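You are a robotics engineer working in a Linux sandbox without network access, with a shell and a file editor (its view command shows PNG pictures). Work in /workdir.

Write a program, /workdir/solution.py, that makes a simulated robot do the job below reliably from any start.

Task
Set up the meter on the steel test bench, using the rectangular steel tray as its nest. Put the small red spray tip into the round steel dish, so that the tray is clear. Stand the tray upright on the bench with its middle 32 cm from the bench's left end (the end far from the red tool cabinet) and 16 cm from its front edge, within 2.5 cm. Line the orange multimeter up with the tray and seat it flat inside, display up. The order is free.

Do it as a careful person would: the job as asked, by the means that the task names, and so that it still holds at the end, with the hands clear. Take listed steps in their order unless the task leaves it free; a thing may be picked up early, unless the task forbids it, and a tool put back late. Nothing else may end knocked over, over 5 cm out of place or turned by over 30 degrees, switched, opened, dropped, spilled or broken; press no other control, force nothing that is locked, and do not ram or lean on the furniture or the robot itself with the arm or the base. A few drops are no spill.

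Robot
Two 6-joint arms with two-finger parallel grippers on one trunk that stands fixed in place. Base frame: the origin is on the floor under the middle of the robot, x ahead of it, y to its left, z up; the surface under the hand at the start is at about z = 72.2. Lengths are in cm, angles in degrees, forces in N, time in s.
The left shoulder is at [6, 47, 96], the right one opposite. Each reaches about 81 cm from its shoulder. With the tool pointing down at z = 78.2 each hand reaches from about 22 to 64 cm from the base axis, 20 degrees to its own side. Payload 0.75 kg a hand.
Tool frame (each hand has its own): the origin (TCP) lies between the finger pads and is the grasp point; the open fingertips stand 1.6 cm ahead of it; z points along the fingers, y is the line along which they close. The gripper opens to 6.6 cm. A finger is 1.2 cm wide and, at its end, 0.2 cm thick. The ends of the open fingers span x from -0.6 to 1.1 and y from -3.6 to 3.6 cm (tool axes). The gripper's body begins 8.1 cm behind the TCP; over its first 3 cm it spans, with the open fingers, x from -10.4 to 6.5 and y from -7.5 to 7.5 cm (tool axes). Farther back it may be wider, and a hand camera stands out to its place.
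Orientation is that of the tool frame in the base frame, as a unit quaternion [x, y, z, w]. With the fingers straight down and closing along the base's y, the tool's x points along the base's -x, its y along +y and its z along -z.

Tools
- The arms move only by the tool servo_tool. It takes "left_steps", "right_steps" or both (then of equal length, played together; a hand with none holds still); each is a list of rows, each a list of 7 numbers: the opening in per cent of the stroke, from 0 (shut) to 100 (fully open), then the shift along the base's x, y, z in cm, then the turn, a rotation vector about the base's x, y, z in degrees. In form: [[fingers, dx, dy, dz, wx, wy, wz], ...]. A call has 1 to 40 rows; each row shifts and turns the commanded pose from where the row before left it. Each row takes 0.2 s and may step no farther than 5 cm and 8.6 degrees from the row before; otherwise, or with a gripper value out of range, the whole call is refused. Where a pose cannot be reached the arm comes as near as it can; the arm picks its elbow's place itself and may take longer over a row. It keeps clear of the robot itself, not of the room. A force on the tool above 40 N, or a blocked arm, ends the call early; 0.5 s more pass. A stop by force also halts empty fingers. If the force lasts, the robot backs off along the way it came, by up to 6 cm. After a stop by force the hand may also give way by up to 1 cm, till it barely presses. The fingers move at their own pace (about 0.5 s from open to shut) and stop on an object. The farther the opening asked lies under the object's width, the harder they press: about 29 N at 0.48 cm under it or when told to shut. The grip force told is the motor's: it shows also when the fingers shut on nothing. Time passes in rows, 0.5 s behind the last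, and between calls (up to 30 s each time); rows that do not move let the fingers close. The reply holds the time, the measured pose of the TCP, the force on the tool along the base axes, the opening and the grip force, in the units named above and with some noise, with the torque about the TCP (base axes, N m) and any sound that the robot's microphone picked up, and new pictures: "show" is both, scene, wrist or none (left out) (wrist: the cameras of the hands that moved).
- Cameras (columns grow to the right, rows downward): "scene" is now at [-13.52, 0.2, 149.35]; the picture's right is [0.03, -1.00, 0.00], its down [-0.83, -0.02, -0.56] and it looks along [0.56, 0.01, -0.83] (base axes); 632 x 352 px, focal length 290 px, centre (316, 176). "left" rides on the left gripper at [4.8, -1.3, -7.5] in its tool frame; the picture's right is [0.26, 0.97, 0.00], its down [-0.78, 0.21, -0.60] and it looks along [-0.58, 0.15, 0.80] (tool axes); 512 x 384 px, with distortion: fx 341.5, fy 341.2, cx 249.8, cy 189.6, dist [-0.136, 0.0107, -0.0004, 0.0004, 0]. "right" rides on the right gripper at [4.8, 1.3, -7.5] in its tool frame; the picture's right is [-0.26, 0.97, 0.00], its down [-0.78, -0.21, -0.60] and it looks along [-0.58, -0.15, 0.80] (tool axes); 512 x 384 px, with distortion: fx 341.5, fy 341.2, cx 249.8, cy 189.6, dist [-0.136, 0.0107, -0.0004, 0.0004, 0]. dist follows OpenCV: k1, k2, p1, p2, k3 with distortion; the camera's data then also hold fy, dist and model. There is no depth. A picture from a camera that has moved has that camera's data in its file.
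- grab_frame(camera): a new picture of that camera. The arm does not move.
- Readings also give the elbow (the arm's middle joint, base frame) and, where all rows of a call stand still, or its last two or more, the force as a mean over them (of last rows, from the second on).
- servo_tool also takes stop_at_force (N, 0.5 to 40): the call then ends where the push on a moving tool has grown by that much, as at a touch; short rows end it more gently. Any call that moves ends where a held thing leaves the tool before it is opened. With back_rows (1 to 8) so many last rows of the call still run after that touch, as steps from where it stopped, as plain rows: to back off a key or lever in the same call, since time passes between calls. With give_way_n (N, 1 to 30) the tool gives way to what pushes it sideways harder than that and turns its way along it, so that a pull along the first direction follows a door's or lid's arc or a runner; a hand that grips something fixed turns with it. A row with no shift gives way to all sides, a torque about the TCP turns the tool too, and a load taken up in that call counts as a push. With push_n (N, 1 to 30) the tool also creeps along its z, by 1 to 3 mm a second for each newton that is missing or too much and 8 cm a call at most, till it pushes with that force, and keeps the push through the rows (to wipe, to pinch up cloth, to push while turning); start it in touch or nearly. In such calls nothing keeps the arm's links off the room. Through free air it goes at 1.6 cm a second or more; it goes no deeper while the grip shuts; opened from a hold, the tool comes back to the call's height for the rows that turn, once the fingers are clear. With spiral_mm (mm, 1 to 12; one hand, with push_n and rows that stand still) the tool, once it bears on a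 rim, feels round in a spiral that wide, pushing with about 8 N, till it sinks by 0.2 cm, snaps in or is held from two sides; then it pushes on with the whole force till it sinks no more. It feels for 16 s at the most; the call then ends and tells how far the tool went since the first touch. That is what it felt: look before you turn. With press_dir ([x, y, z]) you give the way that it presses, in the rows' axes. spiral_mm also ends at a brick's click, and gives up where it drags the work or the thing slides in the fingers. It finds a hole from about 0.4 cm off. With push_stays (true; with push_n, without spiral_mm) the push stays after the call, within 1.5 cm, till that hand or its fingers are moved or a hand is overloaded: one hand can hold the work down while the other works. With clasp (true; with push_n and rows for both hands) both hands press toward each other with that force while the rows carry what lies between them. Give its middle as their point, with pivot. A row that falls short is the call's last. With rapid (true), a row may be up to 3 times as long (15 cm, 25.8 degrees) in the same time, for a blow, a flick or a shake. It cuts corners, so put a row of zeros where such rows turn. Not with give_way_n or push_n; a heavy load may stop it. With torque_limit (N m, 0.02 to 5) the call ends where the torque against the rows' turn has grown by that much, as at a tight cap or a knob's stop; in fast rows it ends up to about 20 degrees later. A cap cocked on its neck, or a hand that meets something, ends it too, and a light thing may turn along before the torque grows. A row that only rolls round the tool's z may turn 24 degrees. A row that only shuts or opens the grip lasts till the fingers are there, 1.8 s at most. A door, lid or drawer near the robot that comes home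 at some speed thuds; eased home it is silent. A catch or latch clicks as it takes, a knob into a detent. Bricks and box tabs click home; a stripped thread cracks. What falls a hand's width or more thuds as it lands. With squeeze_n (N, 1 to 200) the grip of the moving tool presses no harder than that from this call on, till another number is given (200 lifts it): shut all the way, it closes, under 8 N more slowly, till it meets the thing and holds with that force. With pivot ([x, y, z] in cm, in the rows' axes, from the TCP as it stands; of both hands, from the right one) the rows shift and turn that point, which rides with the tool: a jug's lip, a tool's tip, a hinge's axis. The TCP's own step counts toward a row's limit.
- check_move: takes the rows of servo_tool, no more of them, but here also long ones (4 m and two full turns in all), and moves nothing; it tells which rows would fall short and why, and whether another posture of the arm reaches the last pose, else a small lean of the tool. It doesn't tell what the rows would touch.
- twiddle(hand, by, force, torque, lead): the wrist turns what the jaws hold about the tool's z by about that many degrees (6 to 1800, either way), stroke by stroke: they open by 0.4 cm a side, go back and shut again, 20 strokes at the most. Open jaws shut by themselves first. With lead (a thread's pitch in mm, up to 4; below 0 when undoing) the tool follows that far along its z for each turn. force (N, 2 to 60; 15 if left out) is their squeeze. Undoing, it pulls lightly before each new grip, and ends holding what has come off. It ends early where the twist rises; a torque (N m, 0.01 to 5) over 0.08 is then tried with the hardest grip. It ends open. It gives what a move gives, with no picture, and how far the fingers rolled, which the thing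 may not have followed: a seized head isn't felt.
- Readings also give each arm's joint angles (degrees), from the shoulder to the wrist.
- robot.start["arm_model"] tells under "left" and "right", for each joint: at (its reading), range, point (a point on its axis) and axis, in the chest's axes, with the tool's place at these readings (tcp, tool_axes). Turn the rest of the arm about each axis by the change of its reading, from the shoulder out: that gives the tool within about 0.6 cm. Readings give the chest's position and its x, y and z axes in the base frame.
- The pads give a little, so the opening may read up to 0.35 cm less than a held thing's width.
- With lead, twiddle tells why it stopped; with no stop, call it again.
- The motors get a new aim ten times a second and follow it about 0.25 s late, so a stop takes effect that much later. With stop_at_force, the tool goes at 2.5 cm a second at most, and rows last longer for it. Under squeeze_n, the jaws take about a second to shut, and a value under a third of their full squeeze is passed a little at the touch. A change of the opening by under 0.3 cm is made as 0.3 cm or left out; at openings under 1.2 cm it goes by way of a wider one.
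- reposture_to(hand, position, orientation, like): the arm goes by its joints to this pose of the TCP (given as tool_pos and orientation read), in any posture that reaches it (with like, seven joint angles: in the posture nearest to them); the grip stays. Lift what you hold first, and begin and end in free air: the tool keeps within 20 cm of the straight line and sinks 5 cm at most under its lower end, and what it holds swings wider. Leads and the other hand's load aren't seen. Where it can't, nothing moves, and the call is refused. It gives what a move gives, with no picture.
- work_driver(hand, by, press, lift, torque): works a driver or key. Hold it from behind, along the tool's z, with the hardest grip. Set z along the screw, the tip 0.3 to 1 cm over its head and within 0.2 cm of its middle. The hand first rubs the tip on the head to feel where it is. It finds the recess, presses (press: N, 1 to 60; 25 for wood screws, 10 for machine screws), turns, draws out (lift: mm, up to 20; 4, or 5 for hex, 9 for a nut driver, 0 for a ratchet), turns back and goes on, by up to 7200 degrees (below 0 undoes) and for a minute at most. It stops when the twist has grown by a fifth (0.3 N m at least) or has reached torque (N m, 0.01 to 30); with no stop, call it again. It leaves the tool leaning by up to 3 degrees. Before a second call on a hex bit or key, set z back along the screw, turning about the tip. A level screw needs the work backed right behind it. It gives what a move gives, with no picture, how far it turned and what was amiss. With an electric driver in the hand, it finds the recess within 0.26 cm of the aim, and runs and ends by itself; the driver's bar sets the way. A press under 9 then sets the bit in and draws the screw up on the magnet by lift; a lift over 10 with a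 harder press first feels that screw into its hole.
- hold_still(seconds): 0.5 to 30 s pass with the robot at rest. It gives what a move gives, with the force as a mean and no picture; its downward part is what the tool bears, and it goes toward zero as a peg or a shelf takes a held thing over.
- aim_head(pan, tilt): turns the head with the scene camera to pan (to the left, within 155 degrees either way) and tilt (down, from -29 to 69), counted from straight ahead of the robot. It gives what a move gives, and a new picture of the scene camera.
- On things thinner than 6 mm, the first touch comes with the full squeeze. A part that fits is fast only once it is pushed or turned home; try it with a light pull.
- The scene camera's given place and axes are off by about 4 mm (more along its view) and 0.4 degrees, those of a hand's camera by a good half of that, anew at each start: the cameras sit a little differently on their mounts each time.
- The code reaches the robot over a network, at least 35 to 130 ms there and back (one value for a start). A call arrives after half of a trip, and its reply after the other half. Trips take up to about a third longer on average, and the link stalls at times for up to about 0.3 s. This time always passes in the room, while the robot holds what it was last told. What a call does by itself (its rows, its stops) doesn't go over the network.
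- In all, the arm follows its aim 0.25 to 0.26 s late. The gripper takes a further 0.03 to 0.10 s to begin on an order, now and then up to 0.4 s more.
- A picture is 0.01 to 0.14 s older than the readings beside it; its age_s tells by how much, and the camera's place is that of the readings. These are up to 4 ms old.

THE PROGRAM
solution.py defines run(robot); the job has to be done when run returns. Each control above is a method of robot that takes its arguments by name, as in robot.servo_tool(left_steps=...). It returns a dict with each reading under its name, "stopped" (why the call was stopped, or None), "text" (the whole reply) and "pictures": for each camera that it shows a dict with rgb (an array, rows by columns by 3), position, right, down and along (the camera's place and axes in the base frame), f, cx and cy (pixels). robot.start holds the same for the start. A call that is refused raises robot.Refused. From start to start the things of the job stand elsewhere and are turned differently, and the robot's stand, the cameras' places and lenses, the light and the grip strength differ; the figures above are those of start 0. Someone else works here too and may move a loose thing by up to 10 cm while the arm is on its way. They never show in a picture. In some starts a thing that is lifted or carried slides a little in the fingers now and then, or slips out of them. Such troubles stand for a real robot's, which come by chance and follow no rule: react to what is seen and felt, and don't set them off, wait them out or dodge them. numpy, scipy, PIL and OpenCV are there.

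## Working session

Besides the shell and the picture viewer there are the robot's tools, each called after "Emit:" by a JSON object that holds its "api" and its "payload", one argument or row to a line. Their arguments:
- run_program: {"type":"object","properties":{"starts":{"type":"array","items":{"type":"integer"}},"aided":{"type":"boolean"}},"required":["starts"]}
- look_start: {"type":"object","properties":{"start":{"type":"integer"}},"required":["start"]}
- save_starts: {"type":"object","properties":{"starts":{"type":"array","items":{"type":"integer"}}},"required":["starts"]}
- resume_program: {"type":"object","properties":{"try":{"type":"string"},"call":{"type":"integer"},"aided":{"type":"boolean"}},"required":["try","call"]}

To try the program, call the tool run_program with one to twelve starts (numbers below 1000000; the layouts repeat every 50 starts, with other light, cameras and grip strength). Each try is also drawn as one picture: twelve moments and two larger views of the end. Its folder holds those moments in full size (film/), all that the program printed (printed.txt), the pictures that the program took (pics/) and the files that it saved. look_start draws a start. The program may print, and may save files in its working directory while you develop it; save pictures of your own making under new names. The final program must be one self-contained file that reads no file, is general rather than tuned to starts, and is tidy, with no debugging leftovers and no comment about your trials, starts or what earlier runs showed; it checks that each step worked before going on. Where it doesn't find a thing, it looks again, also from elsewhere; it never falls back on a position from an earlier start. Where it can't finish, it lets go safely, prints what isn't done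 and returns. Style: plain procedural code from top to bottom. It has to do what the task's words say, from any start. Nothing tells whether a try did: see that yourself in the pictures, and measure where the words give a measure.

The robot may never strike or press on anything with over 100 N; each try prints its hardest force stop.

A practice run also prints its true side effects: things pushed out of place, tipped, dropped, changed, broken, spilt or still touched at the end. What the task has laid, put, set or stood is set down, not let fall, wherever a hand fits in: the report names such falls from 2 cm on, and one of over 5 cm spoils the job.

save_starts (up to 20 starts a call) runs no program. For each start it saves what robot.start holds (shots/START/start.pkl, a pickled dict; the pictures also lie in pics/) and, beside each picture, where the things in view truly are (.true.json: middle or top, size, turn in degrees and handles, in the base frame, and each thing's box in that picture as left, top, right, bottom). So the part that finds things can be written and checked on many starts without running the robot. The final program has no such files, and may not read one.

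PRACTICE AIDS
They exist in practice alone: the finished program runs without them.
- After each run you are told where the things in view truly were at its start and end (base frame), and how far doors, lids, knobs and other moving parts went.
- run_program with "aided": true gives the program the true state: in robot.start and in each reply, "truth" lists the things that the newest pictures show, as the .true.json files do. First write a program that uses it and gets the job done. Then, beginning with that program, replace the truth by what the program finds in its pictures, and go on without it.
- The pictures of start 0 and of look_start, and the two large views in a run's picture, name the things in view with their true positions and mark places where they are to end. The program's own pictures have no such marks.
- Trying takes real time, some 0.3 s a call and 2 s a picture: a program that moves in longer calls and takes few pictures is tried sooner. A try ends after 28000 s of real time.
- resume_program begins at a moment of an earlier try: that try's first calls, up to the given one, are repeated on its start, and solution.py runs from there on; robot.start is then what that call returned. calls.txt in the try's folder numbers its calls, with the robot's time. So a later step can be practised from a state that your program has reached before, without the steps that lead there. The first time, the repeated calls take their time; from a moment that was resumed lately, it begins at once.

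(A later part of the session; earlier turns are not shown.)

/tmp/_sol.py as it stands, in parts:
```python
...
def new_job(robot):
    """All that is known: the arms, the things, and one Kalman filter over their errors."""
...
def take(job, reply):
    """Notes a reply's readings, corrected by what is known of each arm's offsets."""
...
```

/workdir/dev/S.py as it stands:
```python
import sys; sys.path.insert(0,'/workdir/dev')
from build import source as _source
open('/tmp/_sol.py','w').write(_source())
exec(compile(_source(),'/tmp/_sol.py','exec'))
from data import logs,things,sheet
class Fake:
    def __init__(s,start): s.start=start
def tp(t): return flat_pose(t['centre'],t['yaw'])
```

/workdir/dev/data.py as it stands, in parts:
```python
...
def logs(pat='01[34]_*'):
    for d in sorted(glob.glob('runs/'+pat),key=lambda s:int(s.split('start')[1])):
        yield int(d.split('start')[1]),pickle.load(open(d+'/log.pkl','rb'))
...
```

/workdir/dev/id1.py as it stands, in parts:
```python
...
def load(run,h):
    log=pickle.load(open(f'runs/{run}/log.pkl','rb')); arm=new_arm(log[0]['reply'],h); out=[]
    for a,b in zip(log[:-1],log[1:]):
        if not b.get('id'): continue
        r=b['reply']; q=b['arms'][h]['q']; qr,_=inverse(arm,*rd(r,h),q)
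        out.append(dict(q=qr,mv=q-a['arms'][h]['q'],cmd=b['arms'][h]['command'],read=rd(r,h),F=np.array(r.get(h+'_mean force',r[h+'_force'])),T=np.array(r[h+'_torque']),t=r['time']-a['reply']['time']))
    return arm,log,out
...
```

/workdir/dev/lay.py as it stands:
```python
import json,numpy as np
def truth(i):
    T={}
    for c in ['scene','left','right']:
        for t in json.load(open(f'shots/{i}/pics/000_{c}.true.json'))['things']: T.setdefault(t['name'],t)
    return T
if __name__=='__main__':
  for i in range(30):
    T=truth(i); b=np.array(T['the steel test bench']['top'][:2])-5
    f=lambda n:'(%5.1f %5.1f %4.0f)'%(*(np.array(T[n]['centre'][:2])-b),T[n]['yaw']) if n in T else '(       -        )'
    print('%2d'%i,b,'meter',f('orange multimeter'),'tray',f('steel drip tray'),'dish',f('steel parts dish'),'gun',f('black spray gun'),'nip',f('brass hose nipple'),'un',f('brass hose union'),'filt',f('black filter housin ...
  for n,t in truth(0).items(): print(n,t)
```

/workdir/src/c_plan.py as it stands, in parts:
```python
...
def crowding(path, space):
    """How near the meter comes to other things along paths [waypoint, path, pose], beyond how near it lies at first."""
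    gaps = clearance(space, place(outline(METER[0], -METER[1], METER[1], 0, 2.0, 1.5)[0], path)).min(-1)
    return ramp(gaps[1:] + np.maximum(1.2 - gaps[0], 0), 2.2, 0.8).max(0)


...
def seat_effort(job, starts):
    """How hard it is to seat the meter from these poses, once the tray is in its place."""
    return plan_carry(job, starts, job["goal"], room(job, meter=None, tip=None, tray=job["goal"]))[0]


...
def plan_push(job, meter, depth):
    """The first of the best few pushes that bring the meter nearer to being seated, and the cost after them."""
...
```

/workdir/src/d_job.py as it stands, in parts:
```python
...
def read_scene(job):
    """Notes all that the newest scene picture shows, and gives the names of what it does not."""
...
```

Emit:
{"api": "run_program", "payload": {
  "starts": [50,51,52,53,54,55,56,57,58,59,60,61],
  "aided": true
}}

```text
start 50: the program ran to its end; ended at 4 s after 2 calls; force stops 0; side effects: none; picture: runs/018_start50/film.png
truly, at the start (base frame, cm): red spray tip middle [38.6, 22.0, 74.0], turned -90.0 degrees; parts dish top [53.3, 2.8, 73.6], turned -103.0 degrees; steel drip tray middle [38.6, 22.0, 73.9], turned -90.0 degrees; the steel test bench top [37.0, 15.0, 72.2], turned -90.0 degrees; orange multimeter middle [27.4, -6.4, 75.0], turned 5.0 degrees; drip tray top [38.6, 22.0, 72.6], turned -90.0 degrees; steel parts dish middle [53.3, 2.8, 74.3], turned -103.0 degrees; black spray gun middle [51.9, -23.7, 73.8], turned -80.0 degrees; brass hose nipple middle [22.0, -36.2, 73.9], turned -50.0 degrees; brass hose union middle [42.6, -39.4, 73.7], turned -110.0 degrees; black filter housing middle [68.6, -18.3, 76.6], turned -90.0 degrees
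truly, at the end (base frame, cm): red spray tip middle [38.6, 22.0, 74.0], turned -90.0 degrees; parts dish top [53.3, 2.8, 73.6], turned -103.0 degrees; steel drip tray middle [38.6, 22.0, 73.9], turned -90.0 degrees; the steel test bench top [37.0, 15.0, 72.2], turned -90.0 degrees; orange multimeter middle [27.4, -6.4, 75.0], turned 5.0 degrees; drip tray top [38.6, 22.0, 72.6], turned -90.0 degrees; motor shaft middle [27.8, -59.4, 83.5], turned to 0.0 degrees (shut 0.0, open 360.0); brass hose nipple middle [22.0, -36.2, 73.9], turned -50.0 degrees; brass hose union middle [42.6, -39.4, 73.7], turned -110.0 degrees; black spray gun middle [51.9, -23.7, 73.8], turned -80.0 degrees; speed dial of the drive middle [67.5, -59.6, 113.9], turned to 0.0 degrees (shut 0.0, open 240.0)
truly, parts that move: motor shaft turns from 0 (shut) to 360 (open) degrees: 0 at the start, 0 to 0 on the way, 0 at the end; speed dial of the drive turns from 0 (shut) to 240 (open) degrees: 0 at the start, 0 to 0 on the way, 0 at the end
   #1 ('l', array([-0.18,  0.1 ,  0.3 ]), array([ 0., 88.,  7.]), 14) ('r', array([0.02, 0.26, 0.32]), array([-0., 92., 17.]), 12)
   meter [26.97 -6.7  72.2   4.56  0.   -0.  ] 0.7076923076923077 1.0
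   tray [38.14 21.25 72.2  90.17 -0.   -0.  ] 0.524230354474107
   dish [53.05  2.26] 0.56615007
   tip [38.  21.5] 4.8635125
[] {'goal': array([31.5 ,  9.25, 72.2 , 90.  ,  0.  ,  0.  ]), 'meter': array([26.97, -6.7 , 72.2 ,  4.56,  0.  , -0.  ]), 'tray': array([38.14, 21.25, 72.2 , 90.17, -0.  , -0.  ]), 'dish': array([53.05,  2.26, 72.2 ,  3.21, -0.  ,  0.  ]), 'tip': array([37.99, 21.36])} [('y tip', [38.6, 22.0, 74.0], -90.0, 0), (' tray', [38.6, 22.0, 73.9], -90.0, 0), ('meter', [27.4, -6.4, 75.0], 5.0, 0)]

start 51: the program ran to its end; ended at 4 s after 2 calls; force stops 0; side effects: none; picture: runs/018_start51/film.png
truly, at the start (base frame, cm): red spray tip middle [47.0, 20.5, 74.0], turned -90.0 degrees; parts dish top [67.1, 14.0, 73.6], turned -113.0 degrees; steel drip tray middle [47.0, 20.5, 73.9], turned -90.0 degrees; the steel test bench top [52.0, 10.0, 72.2], turned -90.0 degrees; orange multimeter middle [38.0, -13.0, 75.0], turned 77.0 degrees; drip tray top [47.0, 20.5, 72.6], turned -90.0 degrees; steel parts dish middle [67.1, 14.0, 74.3], turned -113.0 degrees
truly, at the end (base frame, cm): red spray tip middle [47.0, 20.5, 74.0], turned -90.0 degrees; parts dish top [67.1, 14.0, 73.6], turned -113.0 degrees; steel drip tray middle [47.0, 20.5, 73.9], turned -90.0 degrees; the steel test bench top [52.0, 10.0, 72.2], turned -90.0 degrees; orange multimeter middle [38.0, -13.0, 75.0], turned 77.0 degrees; drip tray top [47.0, 20.5, 72.6], turned -90.0 degrees; brass hose nipple middle [37.0, -41.2, 73.9], turned -50.0 degrees; motor shaft middle [42.8, -64.4, 83.5], turned to 0.0 degrees (shut 0.0, open 360.0); brass hose union middle [51.0, -40.9, 73.7], turned -110.0 degrees
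truly, parts that move: motor shaft turns from 0 (shut) to 360 (open) degrees: 0 at the start, 0 to 0 on the way, 0 at the end
   #1 ('l', array([-0.05, -0.06, -0.05]), array([-0., 88.,  7.]), 14) ('r', array([-0.15,  0.09,  0.06]), array([-0., 92., 17.]), 13)
   meter [ 38.75 -12.58  72.2   77.24   0.     0.  ] 1.0 1.0
   tray [47.12 20.98 72.2  90.75  0.   -0.  ] 0.4213514644129157
   dish [68.58 14.56] 0.5537539
   tip [47.5 21. ] 4.9892683
[] {'goal': array([48.25,  6.  , 72.2 , 90.  ,  0.  ,  0.  ]), 'meter': array([ 38.75, -12.58,  72.2 ,  77.24,   0.  ,   0.  ]), 'tray': array([47.12, 20.98, 72.2 , 90.75,  0.  , -0.  ]), 'dish': array([68.58, 14.56, 72.2 , -7.8 ,  0.  , -0.  ]), 'tip': array([47.52, 21.08])} [('y tip', [47.0, 20.5, 74.0], -90.0, 0), (' tray', [47.0, 20.5, 73.9], -90.0, 0), ('meter', [38.0, -13.0, 75.0], 77.0, 0)]

start 52: the program ran to its end; ended at 5 s after 2 calls; force stops 0; side effects: none; picture: runs/018_start52/film.png
truly, at the start (base frame, cm): red spray tip middle [39.8, 22.0, 74.0], turned -90.0 degrees; parts dish top [59.8, 7.0, 73.6], turned -90.0 degrees; steel drip tray middle [39.8, 22.0, 73.9], turned -90.0 degrees; the steel test bench top [37.0, 15.0, 72.2], turned -90.0 degrees; orange multimeter middle [28.1, -8.9, 75.0], turned 38.0 degrees; drip tray top [39.8, 22.0, 72.6], turned -90.0 degrees; steel parts dish middle [59.8, 7.0, 74.3], turned -90.0 degrees; black spray gun middle [53.1, -23.7, 73.8], turned -80.0 degrees; black filter housing middle [69.8, -18.3, 76.6], turned -90.0 degrees; brass hose nipple middle [22.0, -36.2, 73.9], turned -50.0 degrees; brass hose union middle [43.8, -39.4, 73.7], turned -110.0 degrees
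truly, at the end (base frame, cm): red spray tip middle [39.8, 22.0, 74.0], turned -90.0 degrees; parts dish top [59.8, 7.0, 73.6], turned -90.0 degrees; steel drip tray middle [39.8, 22.0, 73.9], turned -90.0 degrees; the steel test bench top [37.0, 15.0, 72.2], turned -90.0 degrees; orange multimeter middle [28.1, -8.9, 75.0], turned 38.0 degrees; drip tray top [39.8, 22.0, 72.6], turned -90.0 degrees; motor shaft middle [27.8, -59.4, 83.5], turned to 0.0 degrees (shut 0.0, open 360.0); brass hose nipple middle [22.0, -36.2, 73.9], turned -50.0 degrees; brass hose union middle [43.8, -39.4, 73.7], turned -110.0 degrees
truly, parts that move: motor shaft turns from 0 (shut) to 360 (open) degrees: 0 at the start, 0 to 0 on the way, 0 at the end; speed dial of the drive turns from 0 (shut) to 240 (open) degrees: 0 at the start, 0 to 0 on the way, 0 at the end
   #1 ('l', array([ 0.08, -0.03,  0.15]), array([-0., 88.,  7.]), 13) ('r', array([0.27, 0.15, 0.18]), array([-0., 92., 18.]), 13)
   meter [ 28.35  -9.02  72.2  398.05   0.     0.  ] 0.7615384615384615 1.0
   tray [39.81 21.83 72.2  90.07 -0.   -0.  ] 0.6202935075490387
   dish [60.5   7.06] 0.5038066
   tip [40. 22.] 5.3696384
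[] {'goal': array([32.75, 10.  , 72.2 , 90.  ,  0.  ,  0.  ]), 'meter': array([ 28.35,  -9.02,  72.2 , 398.05,   0.  ,   0.  ]), 'tray': array([39.81, 21.83, 72.2 , 90.07, -0.  , -0.  ]), 'dish': array([60.5 ,  7.06, 72.2 , -4.82, -0.  , -0.  ]), 'tip': array([40.  , 22.02])} [('y tip', [39.8, 22.0, 74.0], -90.0, 0), (' tray', [39.8, 22.0, 73.9], -90.0, 0), ('meter', [28.1, -8.9, 75.0], 38.0, 0)]

start 53: the program ran to its end; ended at 4 s after 2 calls; force stops 0; side effects: none; picture: runs/018_start53/film.png
truly, at the start (base frame, cm): red spray tip middle [44.5, 22.0, 74.0], turned -90.0 degrees; parts dish top [64.5, 7.0, 73.6], turned -90.0 degrees; steel drip tray middle [44.5, 22.0, 73.9], turned -90.0 degrees; the steel test bench top [42.0, 15.0, 72.2], turned -90.0 degrees; orange multimeter middle [38.1, -18.4, 75.0], turned -27.0 degrees; drip tray top [44.5, 22.0, 72.6], turned -90.0 degrees; brass hose nipple middle [27.0, -36.2, 73.9], turned -50.0 degrees; black spray gun middle [57.8, -23.7, 73.8], turned -80.0 degrees; brass hose union middle [48.5, -39.4, 73.7], turned -110.0 degrees; drive isolator middle [73.6, -11.1, 120.9], turned to 0.0 degrees (shut 0.0, open 90.0)
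truly, at the end (base frame, cm): red spray tip middle [44.5, 22.0, 74.0], turned -90.0 degrees; parts dish top [64.5, 7.0, 73.6], turned -90.0 degrees; steel drip tray middle [44.5, 22.0, 73.9], turned -90.0 degrees; the steel test bench top [42.0, 15.0, 72.2], turned -90.0 degrees; orange multimeter middle [38.1, -18.4, 75.0], turned -27.0 degrees; drip tray top [44.5, 22.0, 72.6], turned -90.0 degrees; motor shaft middle [32.8, -59.4, 83.5], turned to 0.0 degrees (shut 0.0, open 360.0); brass hose nipple middle [27.0, -36.2, 73.9], turned -50.0 degrees; brass hose union middle [48.5, -39.4, 73.7], turned -110.0 degrees
truly, parts that move: drive isolator turns from 0 (shut) to 90 (open) degrees: 0 at the start, 0 to 0 on the way, 0 at the end; motor shaft turns from 0 (shut) to 360 (open) degrees: 0 at the start, 0 to 0 on the way, 0 at the end
   #1 ('l', array([0.06, 0.07, 0.1 ]), array([-0., 88.,  7.]), 14) ('r', array([ 0.2 , -0.06,  0.14]), array([-0., 92., 18.]), 12)
   meter [ 38.31 -18.21  72.2  -27.05   0.     0.  ] 1.0 1.0
   tray [44.57 22.06 72.2  90.3  -0.    0.  ] 0.5077241375265165
   dish [64.66  7.15] 0.43887204
   tip [44.5 22. ] 3.8949332
[] {'goal': array([36.75, 10.25, 72.2 , 90.  ,  0.  ,  0.  ]), 'meter': array([ 38.31, -18.21,  72.2 , -27.05,   0.  ,   0.  ]), 'tray': array([44.57, 22.06, 72.2 , 90.3 , -0.  ,  0.  ]), 'dish': array([64.66,  7.15, 72.2 , -4.6 ,  0.  , -0.  ]), 'tip': array([44.32, 22.16])} [('y tip', [44.5, 22.0, 74.0], -90.0, 0), (' tray', [44.5, 22.0, 73.9], -90.0, 0), ('meter', [38.1, -18.4, 75.0], -27.0, 0)]

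start 54: the program ran to its end; ended at 4 s after 2 calls; force stops 0; side effects: none; picture: runs/018_start54/film.png
truly, at the start (base frame, cm): red spray tip middle [42.2, 17.0, 74.0], turned -90.0 degrees; parts dish top [57.3, -6.0, 73.6], turned -80.0 degrees; steel drip tray middle [42.2, 17.0, 73.9], turned -90.0 degrees; the steel test bench top [42.0, 10.0, 72.2], turned -90.0 degrees; orange multimeter middle [31.6, -19.6, 75.0], turned 150.0 degrees; drip tray top [42.2, 17.0, 72.6], turned -90.0 degrees; steel parts dish middle [57.3, -6.0, 74.3], turned -80.0 degrees; brass hose nipple middle [27.0, -41.2, 73.9], turned -50.0 degrees; black spray gun middle [55.5, -28.7, 73.8], turned -80.0 degrees; drive isolator middle [73.6, -16.1, 120.9], turned to 0.0 degrees (shut 0.0, open 90.0)
truly, at the end (base frame, cm): red spray tip middle [42.2, 17.0, 74.0], turned -90.0 degrees; parts dish top [57.3, -6.0, 73.6], turned -80.0 degrees; steel drip tray middle [42.2, 17.0, 73.9], turned -90.0 degrees; the steel test bench top [42.0, 10.0, 72.2], turned -90.0 degrees; orange multimeter middle [31.6, -19.6, 75.0], turned 150.0 degrees; drip tray top [42.2, 17.0, 72.6], turned -90.0 degrees; brass hose nipple middle [27.0, -41.2, 73.9], turned -50.0 degrees; motor shaft middle [32.8, -64.4, 83.5], turned to 0.0 degrees (shut 0.0, open 360.0); brass hose union middle [46.2, -44.4, 73.7], turned -110.0 degrees
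truly, parts that move: drive isolator turns from 0 (shut) to 90 (open) degrees: 0 at the start, 0 to 0 on the way, 0 at the end; motor shaft turns from 0 (shut) to 360 (open) degrees: 0 at the start, 0 to 0 on the way, 0 at the end
   #1 ('l', array([ 0.02,  0.12, -0.29]), array([-0., 89.,  8.]), 14) ('r', array([-0.15,  0.01,  0.18]), array([-0., 92., 18.]), 13)
   meter [ 32.38 -19.34  72.2  149.57  -0.    -0.  ] 1.0 1.0
   tray [42.71 16.86 72.2  90.91  0.   -0.  ] 0.5968286848381656
   dish [58.17 -6.18] 0.60065484
   tip [43.  17.5] 6.0115476
[] {'goal': array([37.64,  5.93, 72.2 , 88.75,  0.  ,  0.  ]), 'meter': array([ 32.38, -19.34,  72.2 , 149.57,  -0.  ,  -0.  ]), 'tray': array([42.71, 16.86, 72.2 , 90.91,  0.  , -0.  ]), 'dish': array([58.17, -6.18, 72.2 ,  0.05, -0.  ,  0.  ]), 'tip': array([42.89, 17.21])} [('y tip', [42.2, 17.0, 74.0], -90.0, 0), (' tray', [42.2, 17.0, 73.9], -90.0, 0), ('meter', [31.6, -19.6, 75.0], 150.0, 0)]

start 55: the program ran to its end; ended at 4 s after 2 calls; force stops 0; side effects: none; picture: runs/018_start55/film.png
truly, at the start (base frame, cm): red spray tip middle [34.4, 17.0, 74.0], turned -90.0 degrees; parts dish top [58.9, 5.2, 73.6], turned 108.0 degrees; steel drip tray middle [34.4, 17.0, 73.9], turned -90.0 degrees; the steel test bench top [42.0, 10.0, 72.2], turned -90.0 degrees; orange multimeter middle [31.2, -22.1, 75.0], turned -180.0 degrees; drip tray top [34.4, 17.0, 72.6], turned -90.0 degrees; steel parts dish middle [58.9, 5.2, 74.3], turned 108.0 degrees; black spray gun middle [47.7, -28.7, 73.8], turned -80.0 degrees; brass hose nipple middle [27.0, -41.2, 73.9], turned -50.0 degrees; black filter housing middle [64.4, -23.3, 76.6], turned -90.0 degrees; brass hose union middle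 [38.4, -44.4, 73.7], turned -110.0 degrees; drive isolator middle [73.6, -16.1, 120.9], turned to 0.0 degrees (shut 0.0, open 90.0)
truly, at the end (base frame, cm): red spray tip middle [34.4, 17.0, 74.0], turned -90.0 degrees; parts dish top [58.9, 5.2, 73.6], turned 108.0 degrees; steel drip tray middle [34.4, 17.0, 73.9], turned -90.0 degrees; the steel test bench top [42.0, 10.0, 72.2], turned -90.0 degrees; orange multimeter middle [31.2, -22.1, 75.0], turned -180.0 degrees; drip tray top [34.4, 17.0, 72.6], turned -90.0 degrees; brass hose nipple middle [27.0, -41.2, 73.9], turned -50.0 degrees; motor shaft middle [32.8, -64.4, 83.5], turned to 0.0 degrees (shut 0.0, open 360.0); brass hose union middle [38.4, -44.4, 73.7], turned -110.0 degrees; black spray gun middle [47.7, -28.7, 73.8], turned -80.0 degrees
truly, parts that move: drive isolator turns from 0 (shut) to 90 (open) degrees: 0 at the start, 0 to 0 on the way, 0 at the end; motor shaft turns from 0 (shut) to 360 (open) degrees: 0 at the start, 0 to 0 on the way, 0 at the end
   #1 ('l', array([-0.11,  0.24,  0.05]), array([-0., 88.,  8.]), 13) ('r', array([-0.13, -0.07,  0.15]), array([ 0., 92., 18.]), 13)
   meter [ 30.9  -22.77  72.2  180.35   0.    -0.  ] 1.0 1.0
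   tray [33.89 16.1  72.2  90.21 -0.   -0.  ] 0.38606380892290293
   dish [59.14  4.77] 0.5684548
   tip [34.  16.5] 3.8081653
[] {'goal': array([36.93,  3.56, 72.2 , 91.25,  0.  ,  0.  ]), 'meter': array([ 30.9 , -22.77,  72.2 , 180.35,   0.  ,  -0.  ]), 'tray': array([33.89, 16.1 , 72.2 , 90.21, -0.  , -0.  ]), 'dish': array([59.14,  4.77, 72.2 , -4.81, -0.  ,  0.  ]), 'tip': array([33.83, 16.31])} [('y tip', [34.4, 17.0, 74.0], -90.0, 0), (' tray', [34.4, 17.0, 73.9], -90.0, 0), ('meter', [31.2, -22.1, 75.0], -180.0, 0)]

start 56: the program ran to its end; ended at 4 s after 2 calls; force stops 0; side effects: none; picture: runs/018_start56/film.png
truly, at the start (base frame, cm): red spray tip middle [40.6, 17.0, 74.0], turned -90.0 degrees; parts dish top [60.6, 2.0, 73.6], turned -90.0 degrees; steel drip tray middle [40.6, 17.0, 73.9], turned -90.0 degrees; the steel test bench top [37.0, 10.0, 72.2], turned -90.0 degrees; orange multimeter middle [31.6, -20.8, 75.0], turned -36.0 degrees; drip tray top [40.6, 17.0, 72.6], turned -90.0 degrees; brass hose nipple middle [22.0, -41.2, 73.9], turned -50.0 degrees
truly, at the end (base frame, cm): red spray tip middle [40.6, 17.0, 74.0], turned -90.0 degrees; parts dish top [60.6, 2.0, 73.6], turned -90.0 degrees; steel drip tray middle [40.6, 17.0, 73.9], turned -90.0 degrees; the steel test bench top [37.0, 10.0, 72.2], turned -90.0 degrees; orange multimeter middle [31.6, -20.8, 75.0], turned -36.0 degrees; drip tray top [40.6, 17.0, 72.6], turned -90.0 degrees; brass hose nipple middle [22.0, -41.2, 73.9], turned -50.0 degrees; motor shaft middle [27.8, -64.4, 83.5], turned to 0.0 degrees (shut 0.0, open 360.0); brass hose union middle [44.6, -44.4, 73.7], turned -110.0 degrees; black spray gun middle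 [53.9, -28.7, 73.8], turned -80.0 degrees
truly, parts that move: motor shaft turns from 0 (shut) to 360 (open) degrees: 0 at the start, 0 to 0 on the way, 0 at the end
   #1 ('l', array([0.02, 0.17, 0.18]), array([-0., 87.,  8.]), 13) ('r', array([0.04, 0.08, 0.13]), array([-0., 92., 18.]), 13)
   meter [ 32.44 -20.82  72.2  -36.37   0.     0.  ] 1.0 1.0
   tray [41.13 16.72 72.2  91.58  0.    0.  ] 0.5344652853126202
   dish [61.83  1.98] 0.39129704
   tip [41.5 17. ] 5.230405
[] {'goal': array([33.25,  5.  , 72.2 , 90.  ,  0.  ,  0.  ]), 'meter': array([ 32.44, -20.82,  72.2 , -36.37,   0.  ,   0.  ]), 'tray': array([41.13, 16.72, 72.2 , 91.58,  0.  ,  0.  ]), 'dish': array([61.83,  1.98, 72.2 , -3.53, -0.  ,  0.  ]), 'tip': array([41.25, 16.86])} [('y tip', [40.6, 17.0, 74.0], -90.0, 0), (' tray', [40.6, 17.0, 73.9], -90.0, 0), ('meter', [31.6, -20.8, 75.0], -36.0, 0)]

start 57: the program ran to its end; ended at 4 s after 2 calls; force stops 0; side effects: none; picture: runs/018_start57/film.png
truly, at the start (base frame, cm): red spray tip middle [44.8, 27.0, 74.0], turned -90.0 degrees; parts dish top [64.8, 12.0, 73.6], turned -90.0 degrees; steel drip tray middle [44.8, 27.0, 73.9], turned -90.0 degrees; the steel test bench top [42.0, 20.0, 72.2], turned -90.0 degrees; orange multimeter middle [30.4, -3.6, 75.0], turned 16.0 degrees; drip tray top [44.8, 27.0, 72.6], turned -90.0 degrees; brass hose nipple middle [27.0, -31.2, 73.9], turned -50.0 degrees
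truly, at the end (base frame, cm): red spray tip middle [44.8, 27.0, 74.0], turned -90.0 degrees; parts dish top [64.8, 12.0, 73.6], turned -90.0 degrees; steel drip tray middle [44.8, 27.0, 73.9], turned -90.0 degrees; the steel test bench top [42.0, 20.0, 72.2], turned -90.0 degrees; orange multimeter middle [30.4, -3.6, 75.0], turned 16.0 degrees; drip tray top [44.8, 27.0, 72.6], turned -90.0 degrees; motor shaft middle [32.8, -54.4, 83.5], turned to 0.0 degrees (shut 0.0, open 360.0); brass hose nipple middle [27.0, -31.2, 73.9], turned -50.0 degrees; brass hose union middle [48.8, -34.4, 73.7], turned -110.0 degrees
truly, parts that move: motor shaft turns from 0 (shut) to 360 (open) degrees: 0 at the start, 0 to 0 on the way, 0 at the end
   #1 ('l', array([0.04, 0.12, 0.06]), array([ 0., 88.,  7.]), 13) ('r', array([ 0.13, -0.02,  0.21]), array([-0., 92., 18.]), 13)
   meter [30.16 -2.77 72.2  15.61  0.    0.  ] 1.0 1.0
   tray [44.27 27.77 72.2  90.16 -0.    0.  ] 0.605376150459051
   dish [65.08 13.07] 0.38597798
   tip [45. 28.] 5.044145
[] {'goal': array([37.36, 16.08, 72.2 , 90.5 ,  0.  ,  0.  ]), 'meter': array([30.16, -2.77, 72.2 , 15.61,  0.  ,  0.  ]), 'tray': array([44.27, 27.77, 72.2 , 90.16, -0.  ,  0.  ]), 'dish': array([65.08, 13.07, 72.2 , -4.41, -0.  ,  0.  ]), 'tip': array([44.64, 27.98])} [('y tip', [44.8, 27.0, 74.0], -90.0, 0), (' tray', [44.8, 27.0, 73.9], -90.0, 0), ('meter', [30.4, -3.6, 75.0], 16.0, 0)]

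start 58: the program ran to its end; ended at 4 s after 2 calls; force stops 0; side effects: none; picture: runs/018_start58/film.png
truly, at the start (base frame, cm): red spray tip middle [34.6, 17.0, 74.0], turned -90.0 degrees; parts dish top [56.4, -7.0, 73.6], turned 85.0 degrees; steel drip tray middle [34.6, 17.0, 73.9], turned -90.0 degrees; the steel test bench top [42.0, 10.0, 72.2], turned -90.0 degrees; orange multimeter middle [29.0, -13.1, 75.0], turned 91.0 degrees; drip tray top [34.6, 17.0, 72.6], turned -90.0 degrees; steel parts dish middle [56.4, -7.0, 74.3], turned 85.0 degrees
truly, at the end (base frame, cm): red spray tip middle [34.6, 17.0, 74.0], turned -90.0 degrees; parts dish top [56.4, -7.0, 73.6], turned 85.0 degrees; steel drip tray middle [34.6, 17.0, 73.9], turned -90.0 degrees; the steel test bench top [42.0, 10.0, 72.2], turned -90.0 degrees; orange multimeter middle [29.0, -13.1, 75.0], turned 91.0 degrees; drip tray top [34.6, 17.0, 72.6], turned -90.0 degrees; brass hose nipple middle [27.0, -41.2, 73.9], turned -50.0 degrees; motor shaft middle [32.8, -64.4, 83.5], turned to 0.0 degrees (shut 0.0, open 360.0); brass hose union middle [38.6, -44.4, 73.7], turned -110.0 degrees; black spray gun middle [47.9, -28.7, 73.8], turned -80.0 degrees
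truly, parts that move: motor shaft turns from 0 (shut) to 360 (open) degrees: 0 at the start, 0 to 0 on the way, 0 at the end
   #1 ('l', array([0.04, 0.  , 0.13]), array([ 0., 88.,  7.]), 13) ('r', array([0.38, 0.1 , 0.28]), array([ 0., 92., 18.]), 12)
   meter [ 29.26 -12.92  72.2   90.55   0.     0.  ] 0.7153846153846154 1.0
   tray [34.61 16.85 72.2  91.13 -0.   -0.  ] 0.4047815024783844
   dish [56.7  -7.04] 0.6547923
   tip [35. 17.] 4.3364677
[] {'goal': array([37. ,  5. , 72.2, 90. ,  0. ,  0. ]), 'meter': array([ 29.26, -12.92,  72.2 ,  90.55,   0.  ,   0.  ]), 'tray': array([34.61, 16.85, 72.2 , 91.13, -0.  , -0.  ]), 'dish': array([56.7 , -7.04, 72.2 ,  3.15,  0.  , -0.  ]), 'tip': array([34.64, 17.07])} [('y tip', [34.6, 17.0, 74.0], -90.0, 0), (' tray', [34.6, 17.0, 73.9], -90.0, 0), ('meter', [29.0, -13.1, 75.0], 91.0, 0)]

start 59: the program ran to its end; ended at 4 s after 2 calls; force stops 0; side effects: none; picture: runs/018_start59/film.png
truly, at the start (base frame, cm): red spray tip middle [42.0, 20.7, 74.0], turned -90.0 degrees; parts dish top [62.6, 14.0, 73.6], turned 160.0 degrees; steel drip tray middle [42.0, 20.7, 73.9], turned -90.0 degrees; the steel test bench top [47.0, 10.0, 72.2], turned -90.0 degrees; orange multimeter middle [33.7, -18.1, 75.0], turned -53.0 degrees; drip tray top [42.0, 20.7, 72.6], turned -90.0 degrees; brass hose nipple middle [32.0, -41.2, 73.9], turned -50.0 degrees; black spray gun middle [55.3, -25.0, 73.8], turned -80.0 degrees; brass hose union middle [46.0, -40.6, 73.7], turned -110.0 degrees; steel parts dish middle [62.6, 14.0, 74.3], turned 160.0 degrees
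truly, at the end (base frame, cm): red spray tip middle [42.0, 20.7, 74.0], turned -90.0 degrees; parts dish top [62.6, 14.0, 73.6], turned 160.0 degrees; steel drip tray middle [42.0, 20.7, 73.9], turned -90.0 degrees; the steel test bench top [47.0, 10.0, 72.2], turned -90.0 degrees; orange multimeter middle [33.7, -18.1, 75.0], turned -53.0 degrees; drip tray top [42.0, 20.7, 72.6], turned -90.0 degrees; brass hose nipple middle [32.0, -41.2, 73.9], turned -50.0 degrees; motor shaft middle [37.8, -64.4, 83.5], turned to 0.0 degrees (shut 0.0, open 360.0); brass hose union middle [46.0, -40.6, 73.7], turned -110.0 degrees
truly, parts that move: motor shaft turns from 0 (shut) to 360 (open) degrees: 0 at the start, 0 to 0 on the way, 0 at the end
   #1 ('l', array([-0.02,  0.18,  0.29]), array([ 0., 88.,  7.]), 13) ('r', array([0.18, 0.12, 0.2 ]), array([ 0., 92., 17.]), 13)
   meter [ 33.38 -17.13  72.2  -52.03   0.     0.  ] 1.0 1.0
   tray [40.71 21.28 72.2  89.68  0.    0.  ] 0.4299986377422087
   dish [62.28 15.39] 0.5126576
   tip [41.  21.5] 4.8409557
[] {'goal': array([41. ,  6. , 72.2, 90. ,  0. ,  0. ]), 'meter': array([ 33.38, -17.13,  72.2 , -52.03,   0.  ,   0.  ]), 'tray': array([40.71, 21.28, 72.2 , 89.68,  0.  ,  0.  ]), 'dish': array([62.28, 15.39, 72.2 , -3.39, -0.  , -0.  ]), 'tip': array([41.04, 21.55])} [('y tip', [42.0, 20.7, 74.0], -90.0, 0), (' tray', [42.0, 20.7, 73.9], -90.0, 0), ('meter', [33.7, -18.1, 75.0], -53.0, 0)]

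start 60: the program ran to its end; ended at 5 s after 2 calls; force stops 0; side effects: none; picture: runs/018_start60/film.png
truly, at the start (base frame, cm): red spray tip middle [40.3, 22.0, 74.0], turned -90.0 degrees; parts dish top [60.3, 7.0, 73.6], turned -90.0 degrees; steel drip tray middle [40.3, 22.0, 73.9], turned -90.0 degrees; the steel test bench top [37.0, 15.0, 72.2], turned -90.0 degrees; orange multimeter middle [40.3, -8.0, 75.0], turned -90.0 degrees; drip tray top [40.3, 22.0, 72.6], turned -90.0 degrees; steel parts dish middle [60.3, 7.0, 74.3], turned -90.0 degrees; drive isolator middle [68.6, -11.1, 120.9], turned to 0.0 degrees (shut 0.0, open 90.0); black spray gun middle [53.6, -23.7, 73.8], turned -80.0 degrees; brass hose nipple middle [22.0, -36.2, 73.9], turned -50.0 degrees; black filter housing middle [70.3, -18.3, 76.6], turned -90.0 degrees
truly, at the end (base frame, cm): red spray tip middle [40.3, 22.0, 74.0], turned -90.0 degrees; parts dish top [60.3, 7.0, 73.6], turned -90.0 degrees; steel drip tray middle [40.3, 22.0, 73.9], turned -90.0 degrees; the steel test bench top [37.0, 15.0, 72.2], turned -90.0 degrees; orange multimeter middle [40.3, -8.0, 75.0], turned -90.0 degrees; drip tray top [40.3, 22.0, 72.6], turned -90.0 degrees; motor shaft middle [27.8, -59.4, 83.5], turned to 0.0 degrees (shut 0.0, open 360.0); brass hose nipple middle [22.0, -36.2, 73.9], turned -50.0 degrees; brass hose union middle [44.3, -39.4, 73.7], turned -110.0 degrees; speed dial of the drive middle [67.5, -59.6, 113.9], turned to 0.0 degrees (shut 0.0, open 240.0)
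truly, parts that move: drive isolator turns from 0 (shut) to 90 (open) degrees: 0 at the start, 0 to 0 on the way, 0 at the end; motor shaft turns from 0 (shut) to 360 (open) degrees: 0 at the start, 0 to 0 on the way, 0 at the end; speed dial of the drive turns from 0 (shut) to 240 (open) degrees: 0 at the start, 0 to 0 on the way, 0 at the end
   #1 ('l', array([0.04, 0.12, 0.27]), array([ 0., 88.,  7.]), 13) ('r', array([ 0.19, -0.11,  0.35]), array([-0., 92., 18.]), 12)
   meter [ 41.02  -7.97  72.2  -90.56   0.    -0.  ] 1.0 1.0
   tray [40.86 21.8  72.2  90.6   0.   -0.  ] 0.5380825037433861
   dish [61.17  6.97] 0.4457546
   tip [41. 22.] 3.595138
[] {'goal': array([32.75,  9.75, 72.2 , 90.  ,  0.  ,  0.  ]), 'meter': array([ 41.02,  -7.97,  72.2 , -90.56,   0.  ,  -0.  ]), 'tray': array([40.86, 21.8 , 72.2 , 90.6 ,  0.  , -0.  ]), 'dish': array([61.17,  6.97, 72.2 , -1.41,  0.  , -0.  ]), 'tip': array([40.68, 21.86])} [('y tip', [40.3, 22.0, 74.0], -90.0, 0), (' tray', [40.3, 22.0, 73.9], -90.0, 0), ('meter', [40.3, -8.0, 75.0], -90.0, 0)]

start 61: the program ran to its end; ended at 4 s after 2 calls; force stops 0; side effects: none; picture: runs/018_start61/film.png
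truly, at the start (base frame, cm): red spray tip middle [40.8, 17.0, 74.0], turned -90.0 degrees; parts dish top [60.8, 2.0, 73.6], turned -90.0 degrees; steel drip tray middle [40.8, 17.0, 73.9], turned -90.0 degrees; the steel test bench top [42.0, 10.0, 72.2], turned -90.0 degrees; orange multimeter middle [29.5, -17.2, 75.0], turned 154.0 degrees; drip tray top [40.8, 17.0, 72.6], turned -90.0 degrees; steel parts dish middle [60.8, 2.0, 74.3], turned -90.0 degrees; drive isolator middle [73.6, -16.1, 120.9], turned to 0.0 degrees (shut 0.0, open 90.0); brass hose nipple middle [27.0, -41.2, 73.9], turned -50.0 degrees; black spray gun middle [54.1, -28.7, 73.8], turned -80.0 degrees
truly, at the end (base frame, cm): red spray tip middle [40.8, 17.0, 74.0], turned -90.0 degrees; parts dish top [60.8, 2.0, 73.6], turned -90.0 degrees; steel drip tray middle [40.8, 17.0, 73.9], turned -90.0 degrees; the steel test bench top [42.0, 10.0, 72.2], turned -90.0 degrees; orange multimeter middle [29.5, -17.2, 75.0], turned 154.0 degrees; drip tray top [40.8, 17.0, 72.6], turned -90.0 degrees; brass hose nipple middle [27.0, -41.2, 73.9], turned -50.0 degrees; motor shaft middle [32.8, -64.4, 83.5], turned to 0.0 degrees (shut 0.0, open 360.0); brass hose union middle [44.8, -44.4, 73.7], turned -110.0 degrees; black spray gun middle [54.1, -28.7, 73.8], turned -80.0 degrees
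truly, parts that move: drive isolator turns from 0 (shut) to 90 (open) degrees: 0 at the start, 0 to 0 on the way, 0 at the end; motor shaft turns from 0 (shut) to 360 (open) degrees: 0 at the start, 0 to 0 on the way, 0 at the end
   #1 ('l', array([0.12, 0.19, 0.27]), array([ 0., 88.,  7.]), 14) ('r', array([ 0.05, -0.07,  0.2 ]), array([-0., 92., 18.]), 14)
   meter [ 29.32 -17.18  72.2  153.88  -0.    -0.  ] 0.9153846153846154 1.0
   tray [40.01 16.67 72.2  89.95 -0.   -0.  ] 0.514084581490763
   dish [61.01  1.75] 0.55626523
   tip [40.5 17. ] 3.313311
[] {'goal': array([36.25,  4.75, 72.2 , 90.  ,  0.  ,  0.  ]), 'meter': array([ 29.32, -17.18,  72.2 , 153.88,  -0.  ,  -0.  ]), 'tray': array([40.01, 16.67, 72.2 , 89.95, -0.  , -0.  ]), 'dish': array([61.01,  1.75, 72.2 , -0.34,  0.  ,  0.  ]), 'tip': array([40.17, 16.76])} [('y tip', [40.8, 17.0, 74.0], -90.0, 0), (' tray', [40.8, 17.0, 73.9], -90.0, 0), ('meter', [29.5, -17.2, 75.0], 154.0, 0)]
```

```bash
cd /workdir; cat > dev/x5.py <<'E'
from x1 import *
import io,contextlib,glob,os
def jobs():
    out={}
    for d in glob.glob('runs/018_*'):
        out[int(d.split('start')[1])%50]=pickle.load(open(d+'/job.pkl','rb'))
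    for i,log in logs():
        if i in out: continue
        f='/tmp/job%d.pkl'%i
        if not os.path.exists(f):
            job=new_job(Fake(log[0]['reply'])); take(job,log[2]['reply'])
            with contextlib.redirect_stdout(io.StringIO()): read_scene(job)
            job.pop('robot'); pickle.dump(job,open(f,'wb'))
        out[i]=pickle.load(open(f,'rb'))
    return dict(sorted(out.items()))
def fm(m): return '(%.0f %.0f %.0f)'%(m[0],m[1],m[3]%180)
def solve(job,depth,limit=0.4):
    out=[fm(job['meter'])]
    for n in range(7):
        e=seat_effort(job,job['meter'][None])[0]
        if e<limit: out.append('seat %.2f'%e); return out,n
        t=time.process_time(); p,c=plan_push(job,job['meter'],depth)
        if p is None: out.append('NONE'); return out,99
        job['meter']=p['end']; out.append('%s%s c%.2f%s'%(p['hand'][0],p['push'].round().astype(int).tolist(),p['cost'],fm(p['end'])))
    out.append('STUCK %.2f'%e); return out,99
if __name__=='__main__':
    for i,job in jobs().items():
        for depth in (1,2):
            t=time.process_time(); o,n=solve(copy.deepcopy(job),depth); print(i,depth,job['goal'][:2].round(),*o,'%.1fs'%(time.process_time()-t))
E
python3 dev/x5.py | cut -c1-220
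```

```text
0 1 [32.  9.] (27 -7 5) r[90, -3, 20, 8] c0.32(27 -14 138) r[180, -6, 20, 5] c0.32(31 -17 97) seat 0.25 0.2s
0 2 [32.  9.] (27 -7 5) r[90, -3, 20, 8] c0.32(27 -14 138) r[180, -6, 20, 5] c0.32(31 -17 97) seat 0.25 1.1s
1 1 [48.  6.] (39 -13 77) seat 0.25 0.0s
1 2 [48.  6.] (39 -13 77) seat 0.25 0.0s
2 1 [33. 10.] (28 -9 38) r[180, 6, 0, 8] c0.26(32 -3 89) l[0, 0, 0, 8] c0.26(31 -10 89) seat 0.25 0.2s
2 2 [33. 10.] (28 -9 38) r[180, 6, 0, 8] c0.26(32 -3 89) l[0, 0, 0, 8] c0.26(31 -10 89) seat 0.25 1.4s
3 1 [37. 10.] (38 -18 153) r[0, -6, 20, 8] c0.32(33 -14 90) seat 0.25 0.2s
3 2 [37. 10.] (38 -18 153) r[0, -6, 20, 8] c0.32(33 -14 90) seat 0.25 0.8s
4 1 [38.  6.] (32 -19 150) r[180, -6, 0, 8] c0.26(28 -13 99) seat 0.25 0.1s
4 2 [38.  6.] (32 -19 150) r[180, -6, 0, 8] c0.26(28 -13 99) seat 0.25 0.7s
5 1 [37.  4.] (31 -23 0) r[90, 3, -20, 8] c0.32(30 -15 47) r[180, 6, 0, 5] c0.26(28 -20 81) seat 0.25 0.2s
5 2 [37.  4.] (31 -23 0) r[90, -3, 20, 8] c0.46(31 -15 134) r[0, -6, 20, 5] c0.32(35 -19 92) seat 0.30 1.4s
6 1 [33.  5.] (32 -21 144) r[0, -6, 0, 8] c0.26(29 -14 93) seat 0.25 0.1s
6 2 [33.  5.] (32 -21 144) r[0, -6, 0, 8] c0.26(29 -14 93) seat 0.25 0.7s
7 1 [37. 16.] (30 -3 16) r[180, 6, -20, 8] c0.40(37 0 78) l[0, 0, -20, 5] c0.32(34 -4 88) seat 0.25 0.3s
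7 2 [37. 16.] (30 -3 16) r[180, 6, -20, 8] c0.40(37 0 78) l[0, 0, -20, 5] c0.32(34 -4 88) seat 0.25 1.6s
8 1 [37.  5.] (29 -13 91) r[0, 0, 0, 2] c0.26(29 -15 91) seat 0.25 0.1s
8 2 [37.  5.] (29 -13 91) r[0, 0, 0, 2] c0.26(29 -15 91) seat 0.25 0.6s
9 1 [41.  6.] (33 -17 128) r[0, -6, 0, 5] c0.26(32 -13 94) seat 0.25 0.1s
9 2 [41.  6.] (33 -17 128) r[0, -6, 0, 5] c0.26(32 -13 94) seat 0.25 0.8s
10 1 [33. 10.] (41 -8 89) r[90, 0, 0, 8] c0.39(34 -8 89) l[180, 0, 0, 2] c0.26(33 -10 89) seat 0.25 0.3s
10 2 [33. 10.] (41 -8 89) r[90, 0, 0, 8] c0.39(34 -8 89) l[180, 0, 0, 2] c0.26(33 -10 89) seat 0.25 1.5s
11 1 [36.  5.] (29 -17 154) r[0, -6, 20, 8] c0.32(35 -22 91) r[180, 0, 0, 8] c0.26(35 -14 91) seat 0.25 0.3s
11 2 [36.  5.] (29 -17 154) r[0, -6, 20, 8] c0.32(35 -22 91) r[180, 0, 0, 8] c0.26(35 -14 91) seat 0.25 1.5s
13 1 [37. 11.] (31 -12 79) seat 0.25 0.0s
13 2 [37. 11.] (31 -12 79) seat 0.25 0.0s
17 1 [33.  6.] (29 -13 4) r[270, 3, -20, 8] c0.45(30 -21 50) r[0, 3, -20, 8] c0.32(34 -15 89) seat 0.25 0.2s
17 2 [33.  6.] (29 -13 4) r[270, 3, -20, 8] c0.45(30 -21 50) r[0, 3, -20, 8] c0.32(34 -15 89) seat 0.25 1.3s
19 1 [37.  5.] (33 -17 16) r[0, 6, -20, 8] c0.32(39 -14 79) seat 0.27 0.1s
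19 2 [37.  5.] (33 -17 16) r[0, 6, -20, 8] c0.32(39 -14 79) seat 0.27 0.8s
20 1 [38.  5.] (32 -10 91) r[180, 0, 0, 5] c0.26(32 -15 91) seat 0.25 0.1s
20 2 [38.  5.] (32 -10 91) r[180, 0, 0, 5] c0.26(32 -15 91) seat 0.25 0.7s
22 1 [35. 14.] (31 -10 48) r[0, 6, -20, 5] c0.32(34 -6 89) seat 0.25 0.1s
22 2 [35. 14.] (31 -10 48) r[0, 6, -20, 5] c0.32(34 -6 89) seat 0.25 0.7s
26 1 [36.  5.] (33 -18 3) r[180, 6, -20, 8] c0.32(40 -16 66) r[270, 3, 0, 8] c0.26(33 -14 89) seat 0.25 0.3s
26 2 [36.  5.] (33 -18 3) r[180, 6, -20, 8] c0.32(40 -16 66) r[270, 3, 0, 8] c0.26(33 -14 89) seat 0.25 1.5s
```

```bash
cd /workdir; sed -i 's/gaps = clearance(space, place(outline(METER/gaps = clearance(space + 9 * (LEVELS < 0), place(outline(METER/' src/c_plan.py; cat > dev/x6.py <<'E'
from x5 import *
from lay import truth
R=[]
def row(i,job):
    T=truth(i%50); g=np.array(T['the steel test bench']['top'][:2])-5
    e=job['goal'][:2]-g; tr=job['tray'][:2]-T['steel drip tray']['centre'][:2]; m=job['meter'][:2]-T['orange multimeter']['centre'][:2]; d=job['dish'][:2]-T['steel parts dish']['centre'][:2]
    print(i,g,'goal err',e,'turn',job['bench']['turn'],'tray',tr,'meter',m,'dish',d,'rel',e-(tr+m)/2,round(norm(e-(tr+m)/2),2))
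for d in sorted(glob.glob('runs/018_*')): row(int(d.split('start')[1]),pickle.load(open(d+'/job.pkl','rb')))
for i,log in logs():
    job=new_job(Fake(log[0]['reply'])); take(job,log[2]['reply'])
    with contextlib.redirect_stdout(io.StringIO()): read_scene(job)
    row(i,job)
E
python3 dev/x6.py
```

```text
50 [32. 10.] goal err [-0.5  -0.75] turn 0.0 tray [-0.46 -0.75] meter [-0.43 -0.3 ] dish [-0.25 -0.54] rel [-0.06 -0.23] 0.23
51 [47.  5.] goal err [1.25 1.  ] turn 0.0 tray [0.12 0.48] meter [0.75 0.42] dish [1.48 0.56] rel [0.81 0.55] 0.98
52 [32. 10.] goal err [0.75 0.  ] turn 0.0 tray [ 0.01 -0.17] meter [ 0.25 -0.12] dish [0.7  0.06] rel [0.62 0.15] 0.64
53 [37. 10.] goal err [-0.25  0.25] turn 0.0 tray [0.07 0.06] meter [0.21 0.19] dish [0.16 0.15] rel [-0.39  0.13] 0.41
54 [37.  5.] goal err [0.64 0.93] turn -1.25 tray [ 0.51 -0.14] meter [0.78 0.26] dish [ 0.87 -0.18] rel [-0.01  0.87] 0.87
55 [37.  5.] goal err [-0.07 -1.44] turn 1.25 tray [-0.51 -0.9 ] meter [-0.3  -0.67] dish [ 0.24 -0.43] rel [ 0.33 -0.66] 0.74
56 [32.  5.] goal err [1.25 0.  ] turn 0.0 tray [ 0.53 -0.28] meter [ 0.84 -0.02] dish [ 1.23 -0.02] rel [0.57 0.15] 0.59
57 [37. 15.] goal err [0.36 1.08] turn 0.5 tray [-0.53  0.77] meter [-0.24  0.83] dish [0.28 1.07] rel [0.74 0.28] 0.79
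58 [37.  5.] goal err [0. 0.] turn 0.0 tray [ 0.01 -0.15] meter [0.26 0.18] dish [ 0.3  -0.04] rel [-0.14 -0.02] 0.14
59 [42.  5.] goal err [-1.  1.] turn 0.0 tray [-1.29  0.58] meter [-0.32  0.97] dish [-0.32  1.39] rel [-0.19  0.22] 0.3Traceback (most recent call last):
  File "/workdir/dev/x6.py", line 8, in <module>
    for d in sorted(glob.glob('runs/018_*')): row(int(d.split('start')[1]),pickle.load(open(d+'/job.pkl','rb')))
                                              ~~~^^^^^^^^^^^^^^^^^^^^^^^^^^^^^^^^^^^^^^^^^^^^^^^^^^^^^^^^^^^^^^^
  File "/workdir/dev/x6.py", line 6, in row
    e=job['goal'][:2]-g; tr=job['tray'][:2]-T['steel drip tray']['centre'][:2]; m=job['meter'][:2]-T['orange multimeter']['centre'][:2]; d=job['dish'][:2]-T['steel parts dish']['centre'][:2]
                                                                                                                                                           ~^^^^^^^^^^^^^^^^^^^^
KeyError: 'steel parts dish'
```

```bash
cd /workdir; sed -i "s/; d=job\['dish'\]\[:2\]-T\['steel parts dish'\]\['centre'\]\[:2\]/; d=0/" dev/x6.py; python3 dev/x6.py | tail -16
```

```text
60 [32. 10.] goal err [ 0.75 -0.25] turn 0.0 tray [ 0.56 -0.2 ] meter [0.72 0.03] dish 0 rel [ 0.11 -0.16] 0.2
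61 [37.  5.] goal err [-0.75 -0.25] turn 0.0 tray [-0.79 -0.33] meter [-0.18  0.02] dish 0 rel [-0.27 -0.09] 0.28
0 [32. 10.] goal err [0.25 0.  ] turn 0.0 tray [ 0.29 -0.11] meter [0.38 0.14] dish 0 rel [-0.08 -0.02] 0.09
1 [47.  5.] goal err [1. 1.] turn 0.0 tray [-0.    0.52] meter [0.47 0.72] dish 0 rel [0.77 0.38] 0.85
2 [32. 10.] goal err [1.05 1.36] turn -0.25 tray [0.81 0.81] meter [0.64 0.82] dish 0 rel [0.33 0.54] 0.63
3 [37. 10.] goal err [ 0.17 -0.18] turn 0.5 tray [-0.06 -0.13] meter [0.13 0.05] dish 0 rel [ 0.13 -0.13] 0.19
4 [37.  5.] goal err [-0.5  0.5] turn 0.0 tray [-0.54  0.24] meter [-0.04  0.45] dish 0 rel [-0.21  0.16] 0.26
6 [32.  5.] goal err [ 0.48 -0.11] turn 0.25 tray [ 0.04 -0.31] meter [ 0.34 -0.3 ] dish 0 rel [0.29 0.2 ] 0.35
7 [37. 15.] goal err [0.62 0.33] turn 0.5 tray [0.57 0.41] meter [0.01 0.49] dish 0 rel [ 0.33 -0.12] 0.35
9 [42.  5.] goal err [1.   0.25] turn 0.0 tray [ 0.3  -0.06] meter [ 0.95 -0.03] dish 0 rel [0.37 0.3 ] 0.48
13 [37. 10.] goal err [0.05 0.59] turn -0.25 tray [0.29 0.19] meter [0.45 0.4 ] dish 0 rel [-0.33  0.29] 0.44
17 [32.  5.] goal err [0.77 0.61] turn -0.25 tray [ 0.27 -0.09] meter [ 0.61 -0.14] dish 0 rel [0.34 0.72] 0.79
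19 [37.  5.] goal err [-0.27 -0.09] turn 0.25 tray [-0.36 -0.31] meter [-0.06 -0.08] dish 0 rel [-0.06  0.1 ] 0.12
20 [37.  5.] goal err [1.19 0.  ] turn 0.75 tray [0.93 0.14] meter [0.95 0.13] dish 0 rel [ 0.25 -0.13] 0.28
22 [37. 15.] goal err [-1.81 -1.1 ] turn 0.25 tray [-1.33 -0.58] meter [-0.75  0.02] dish 0 rel [-0.77 -0.82] 1.12
26 [37.  5.] goal err [-0.5   0.25] turn 0.0 tray [-0.29  0.2 ] meter [-0.02  0.48] dish 0 rel [-0.34 -0.09] 0.35
```

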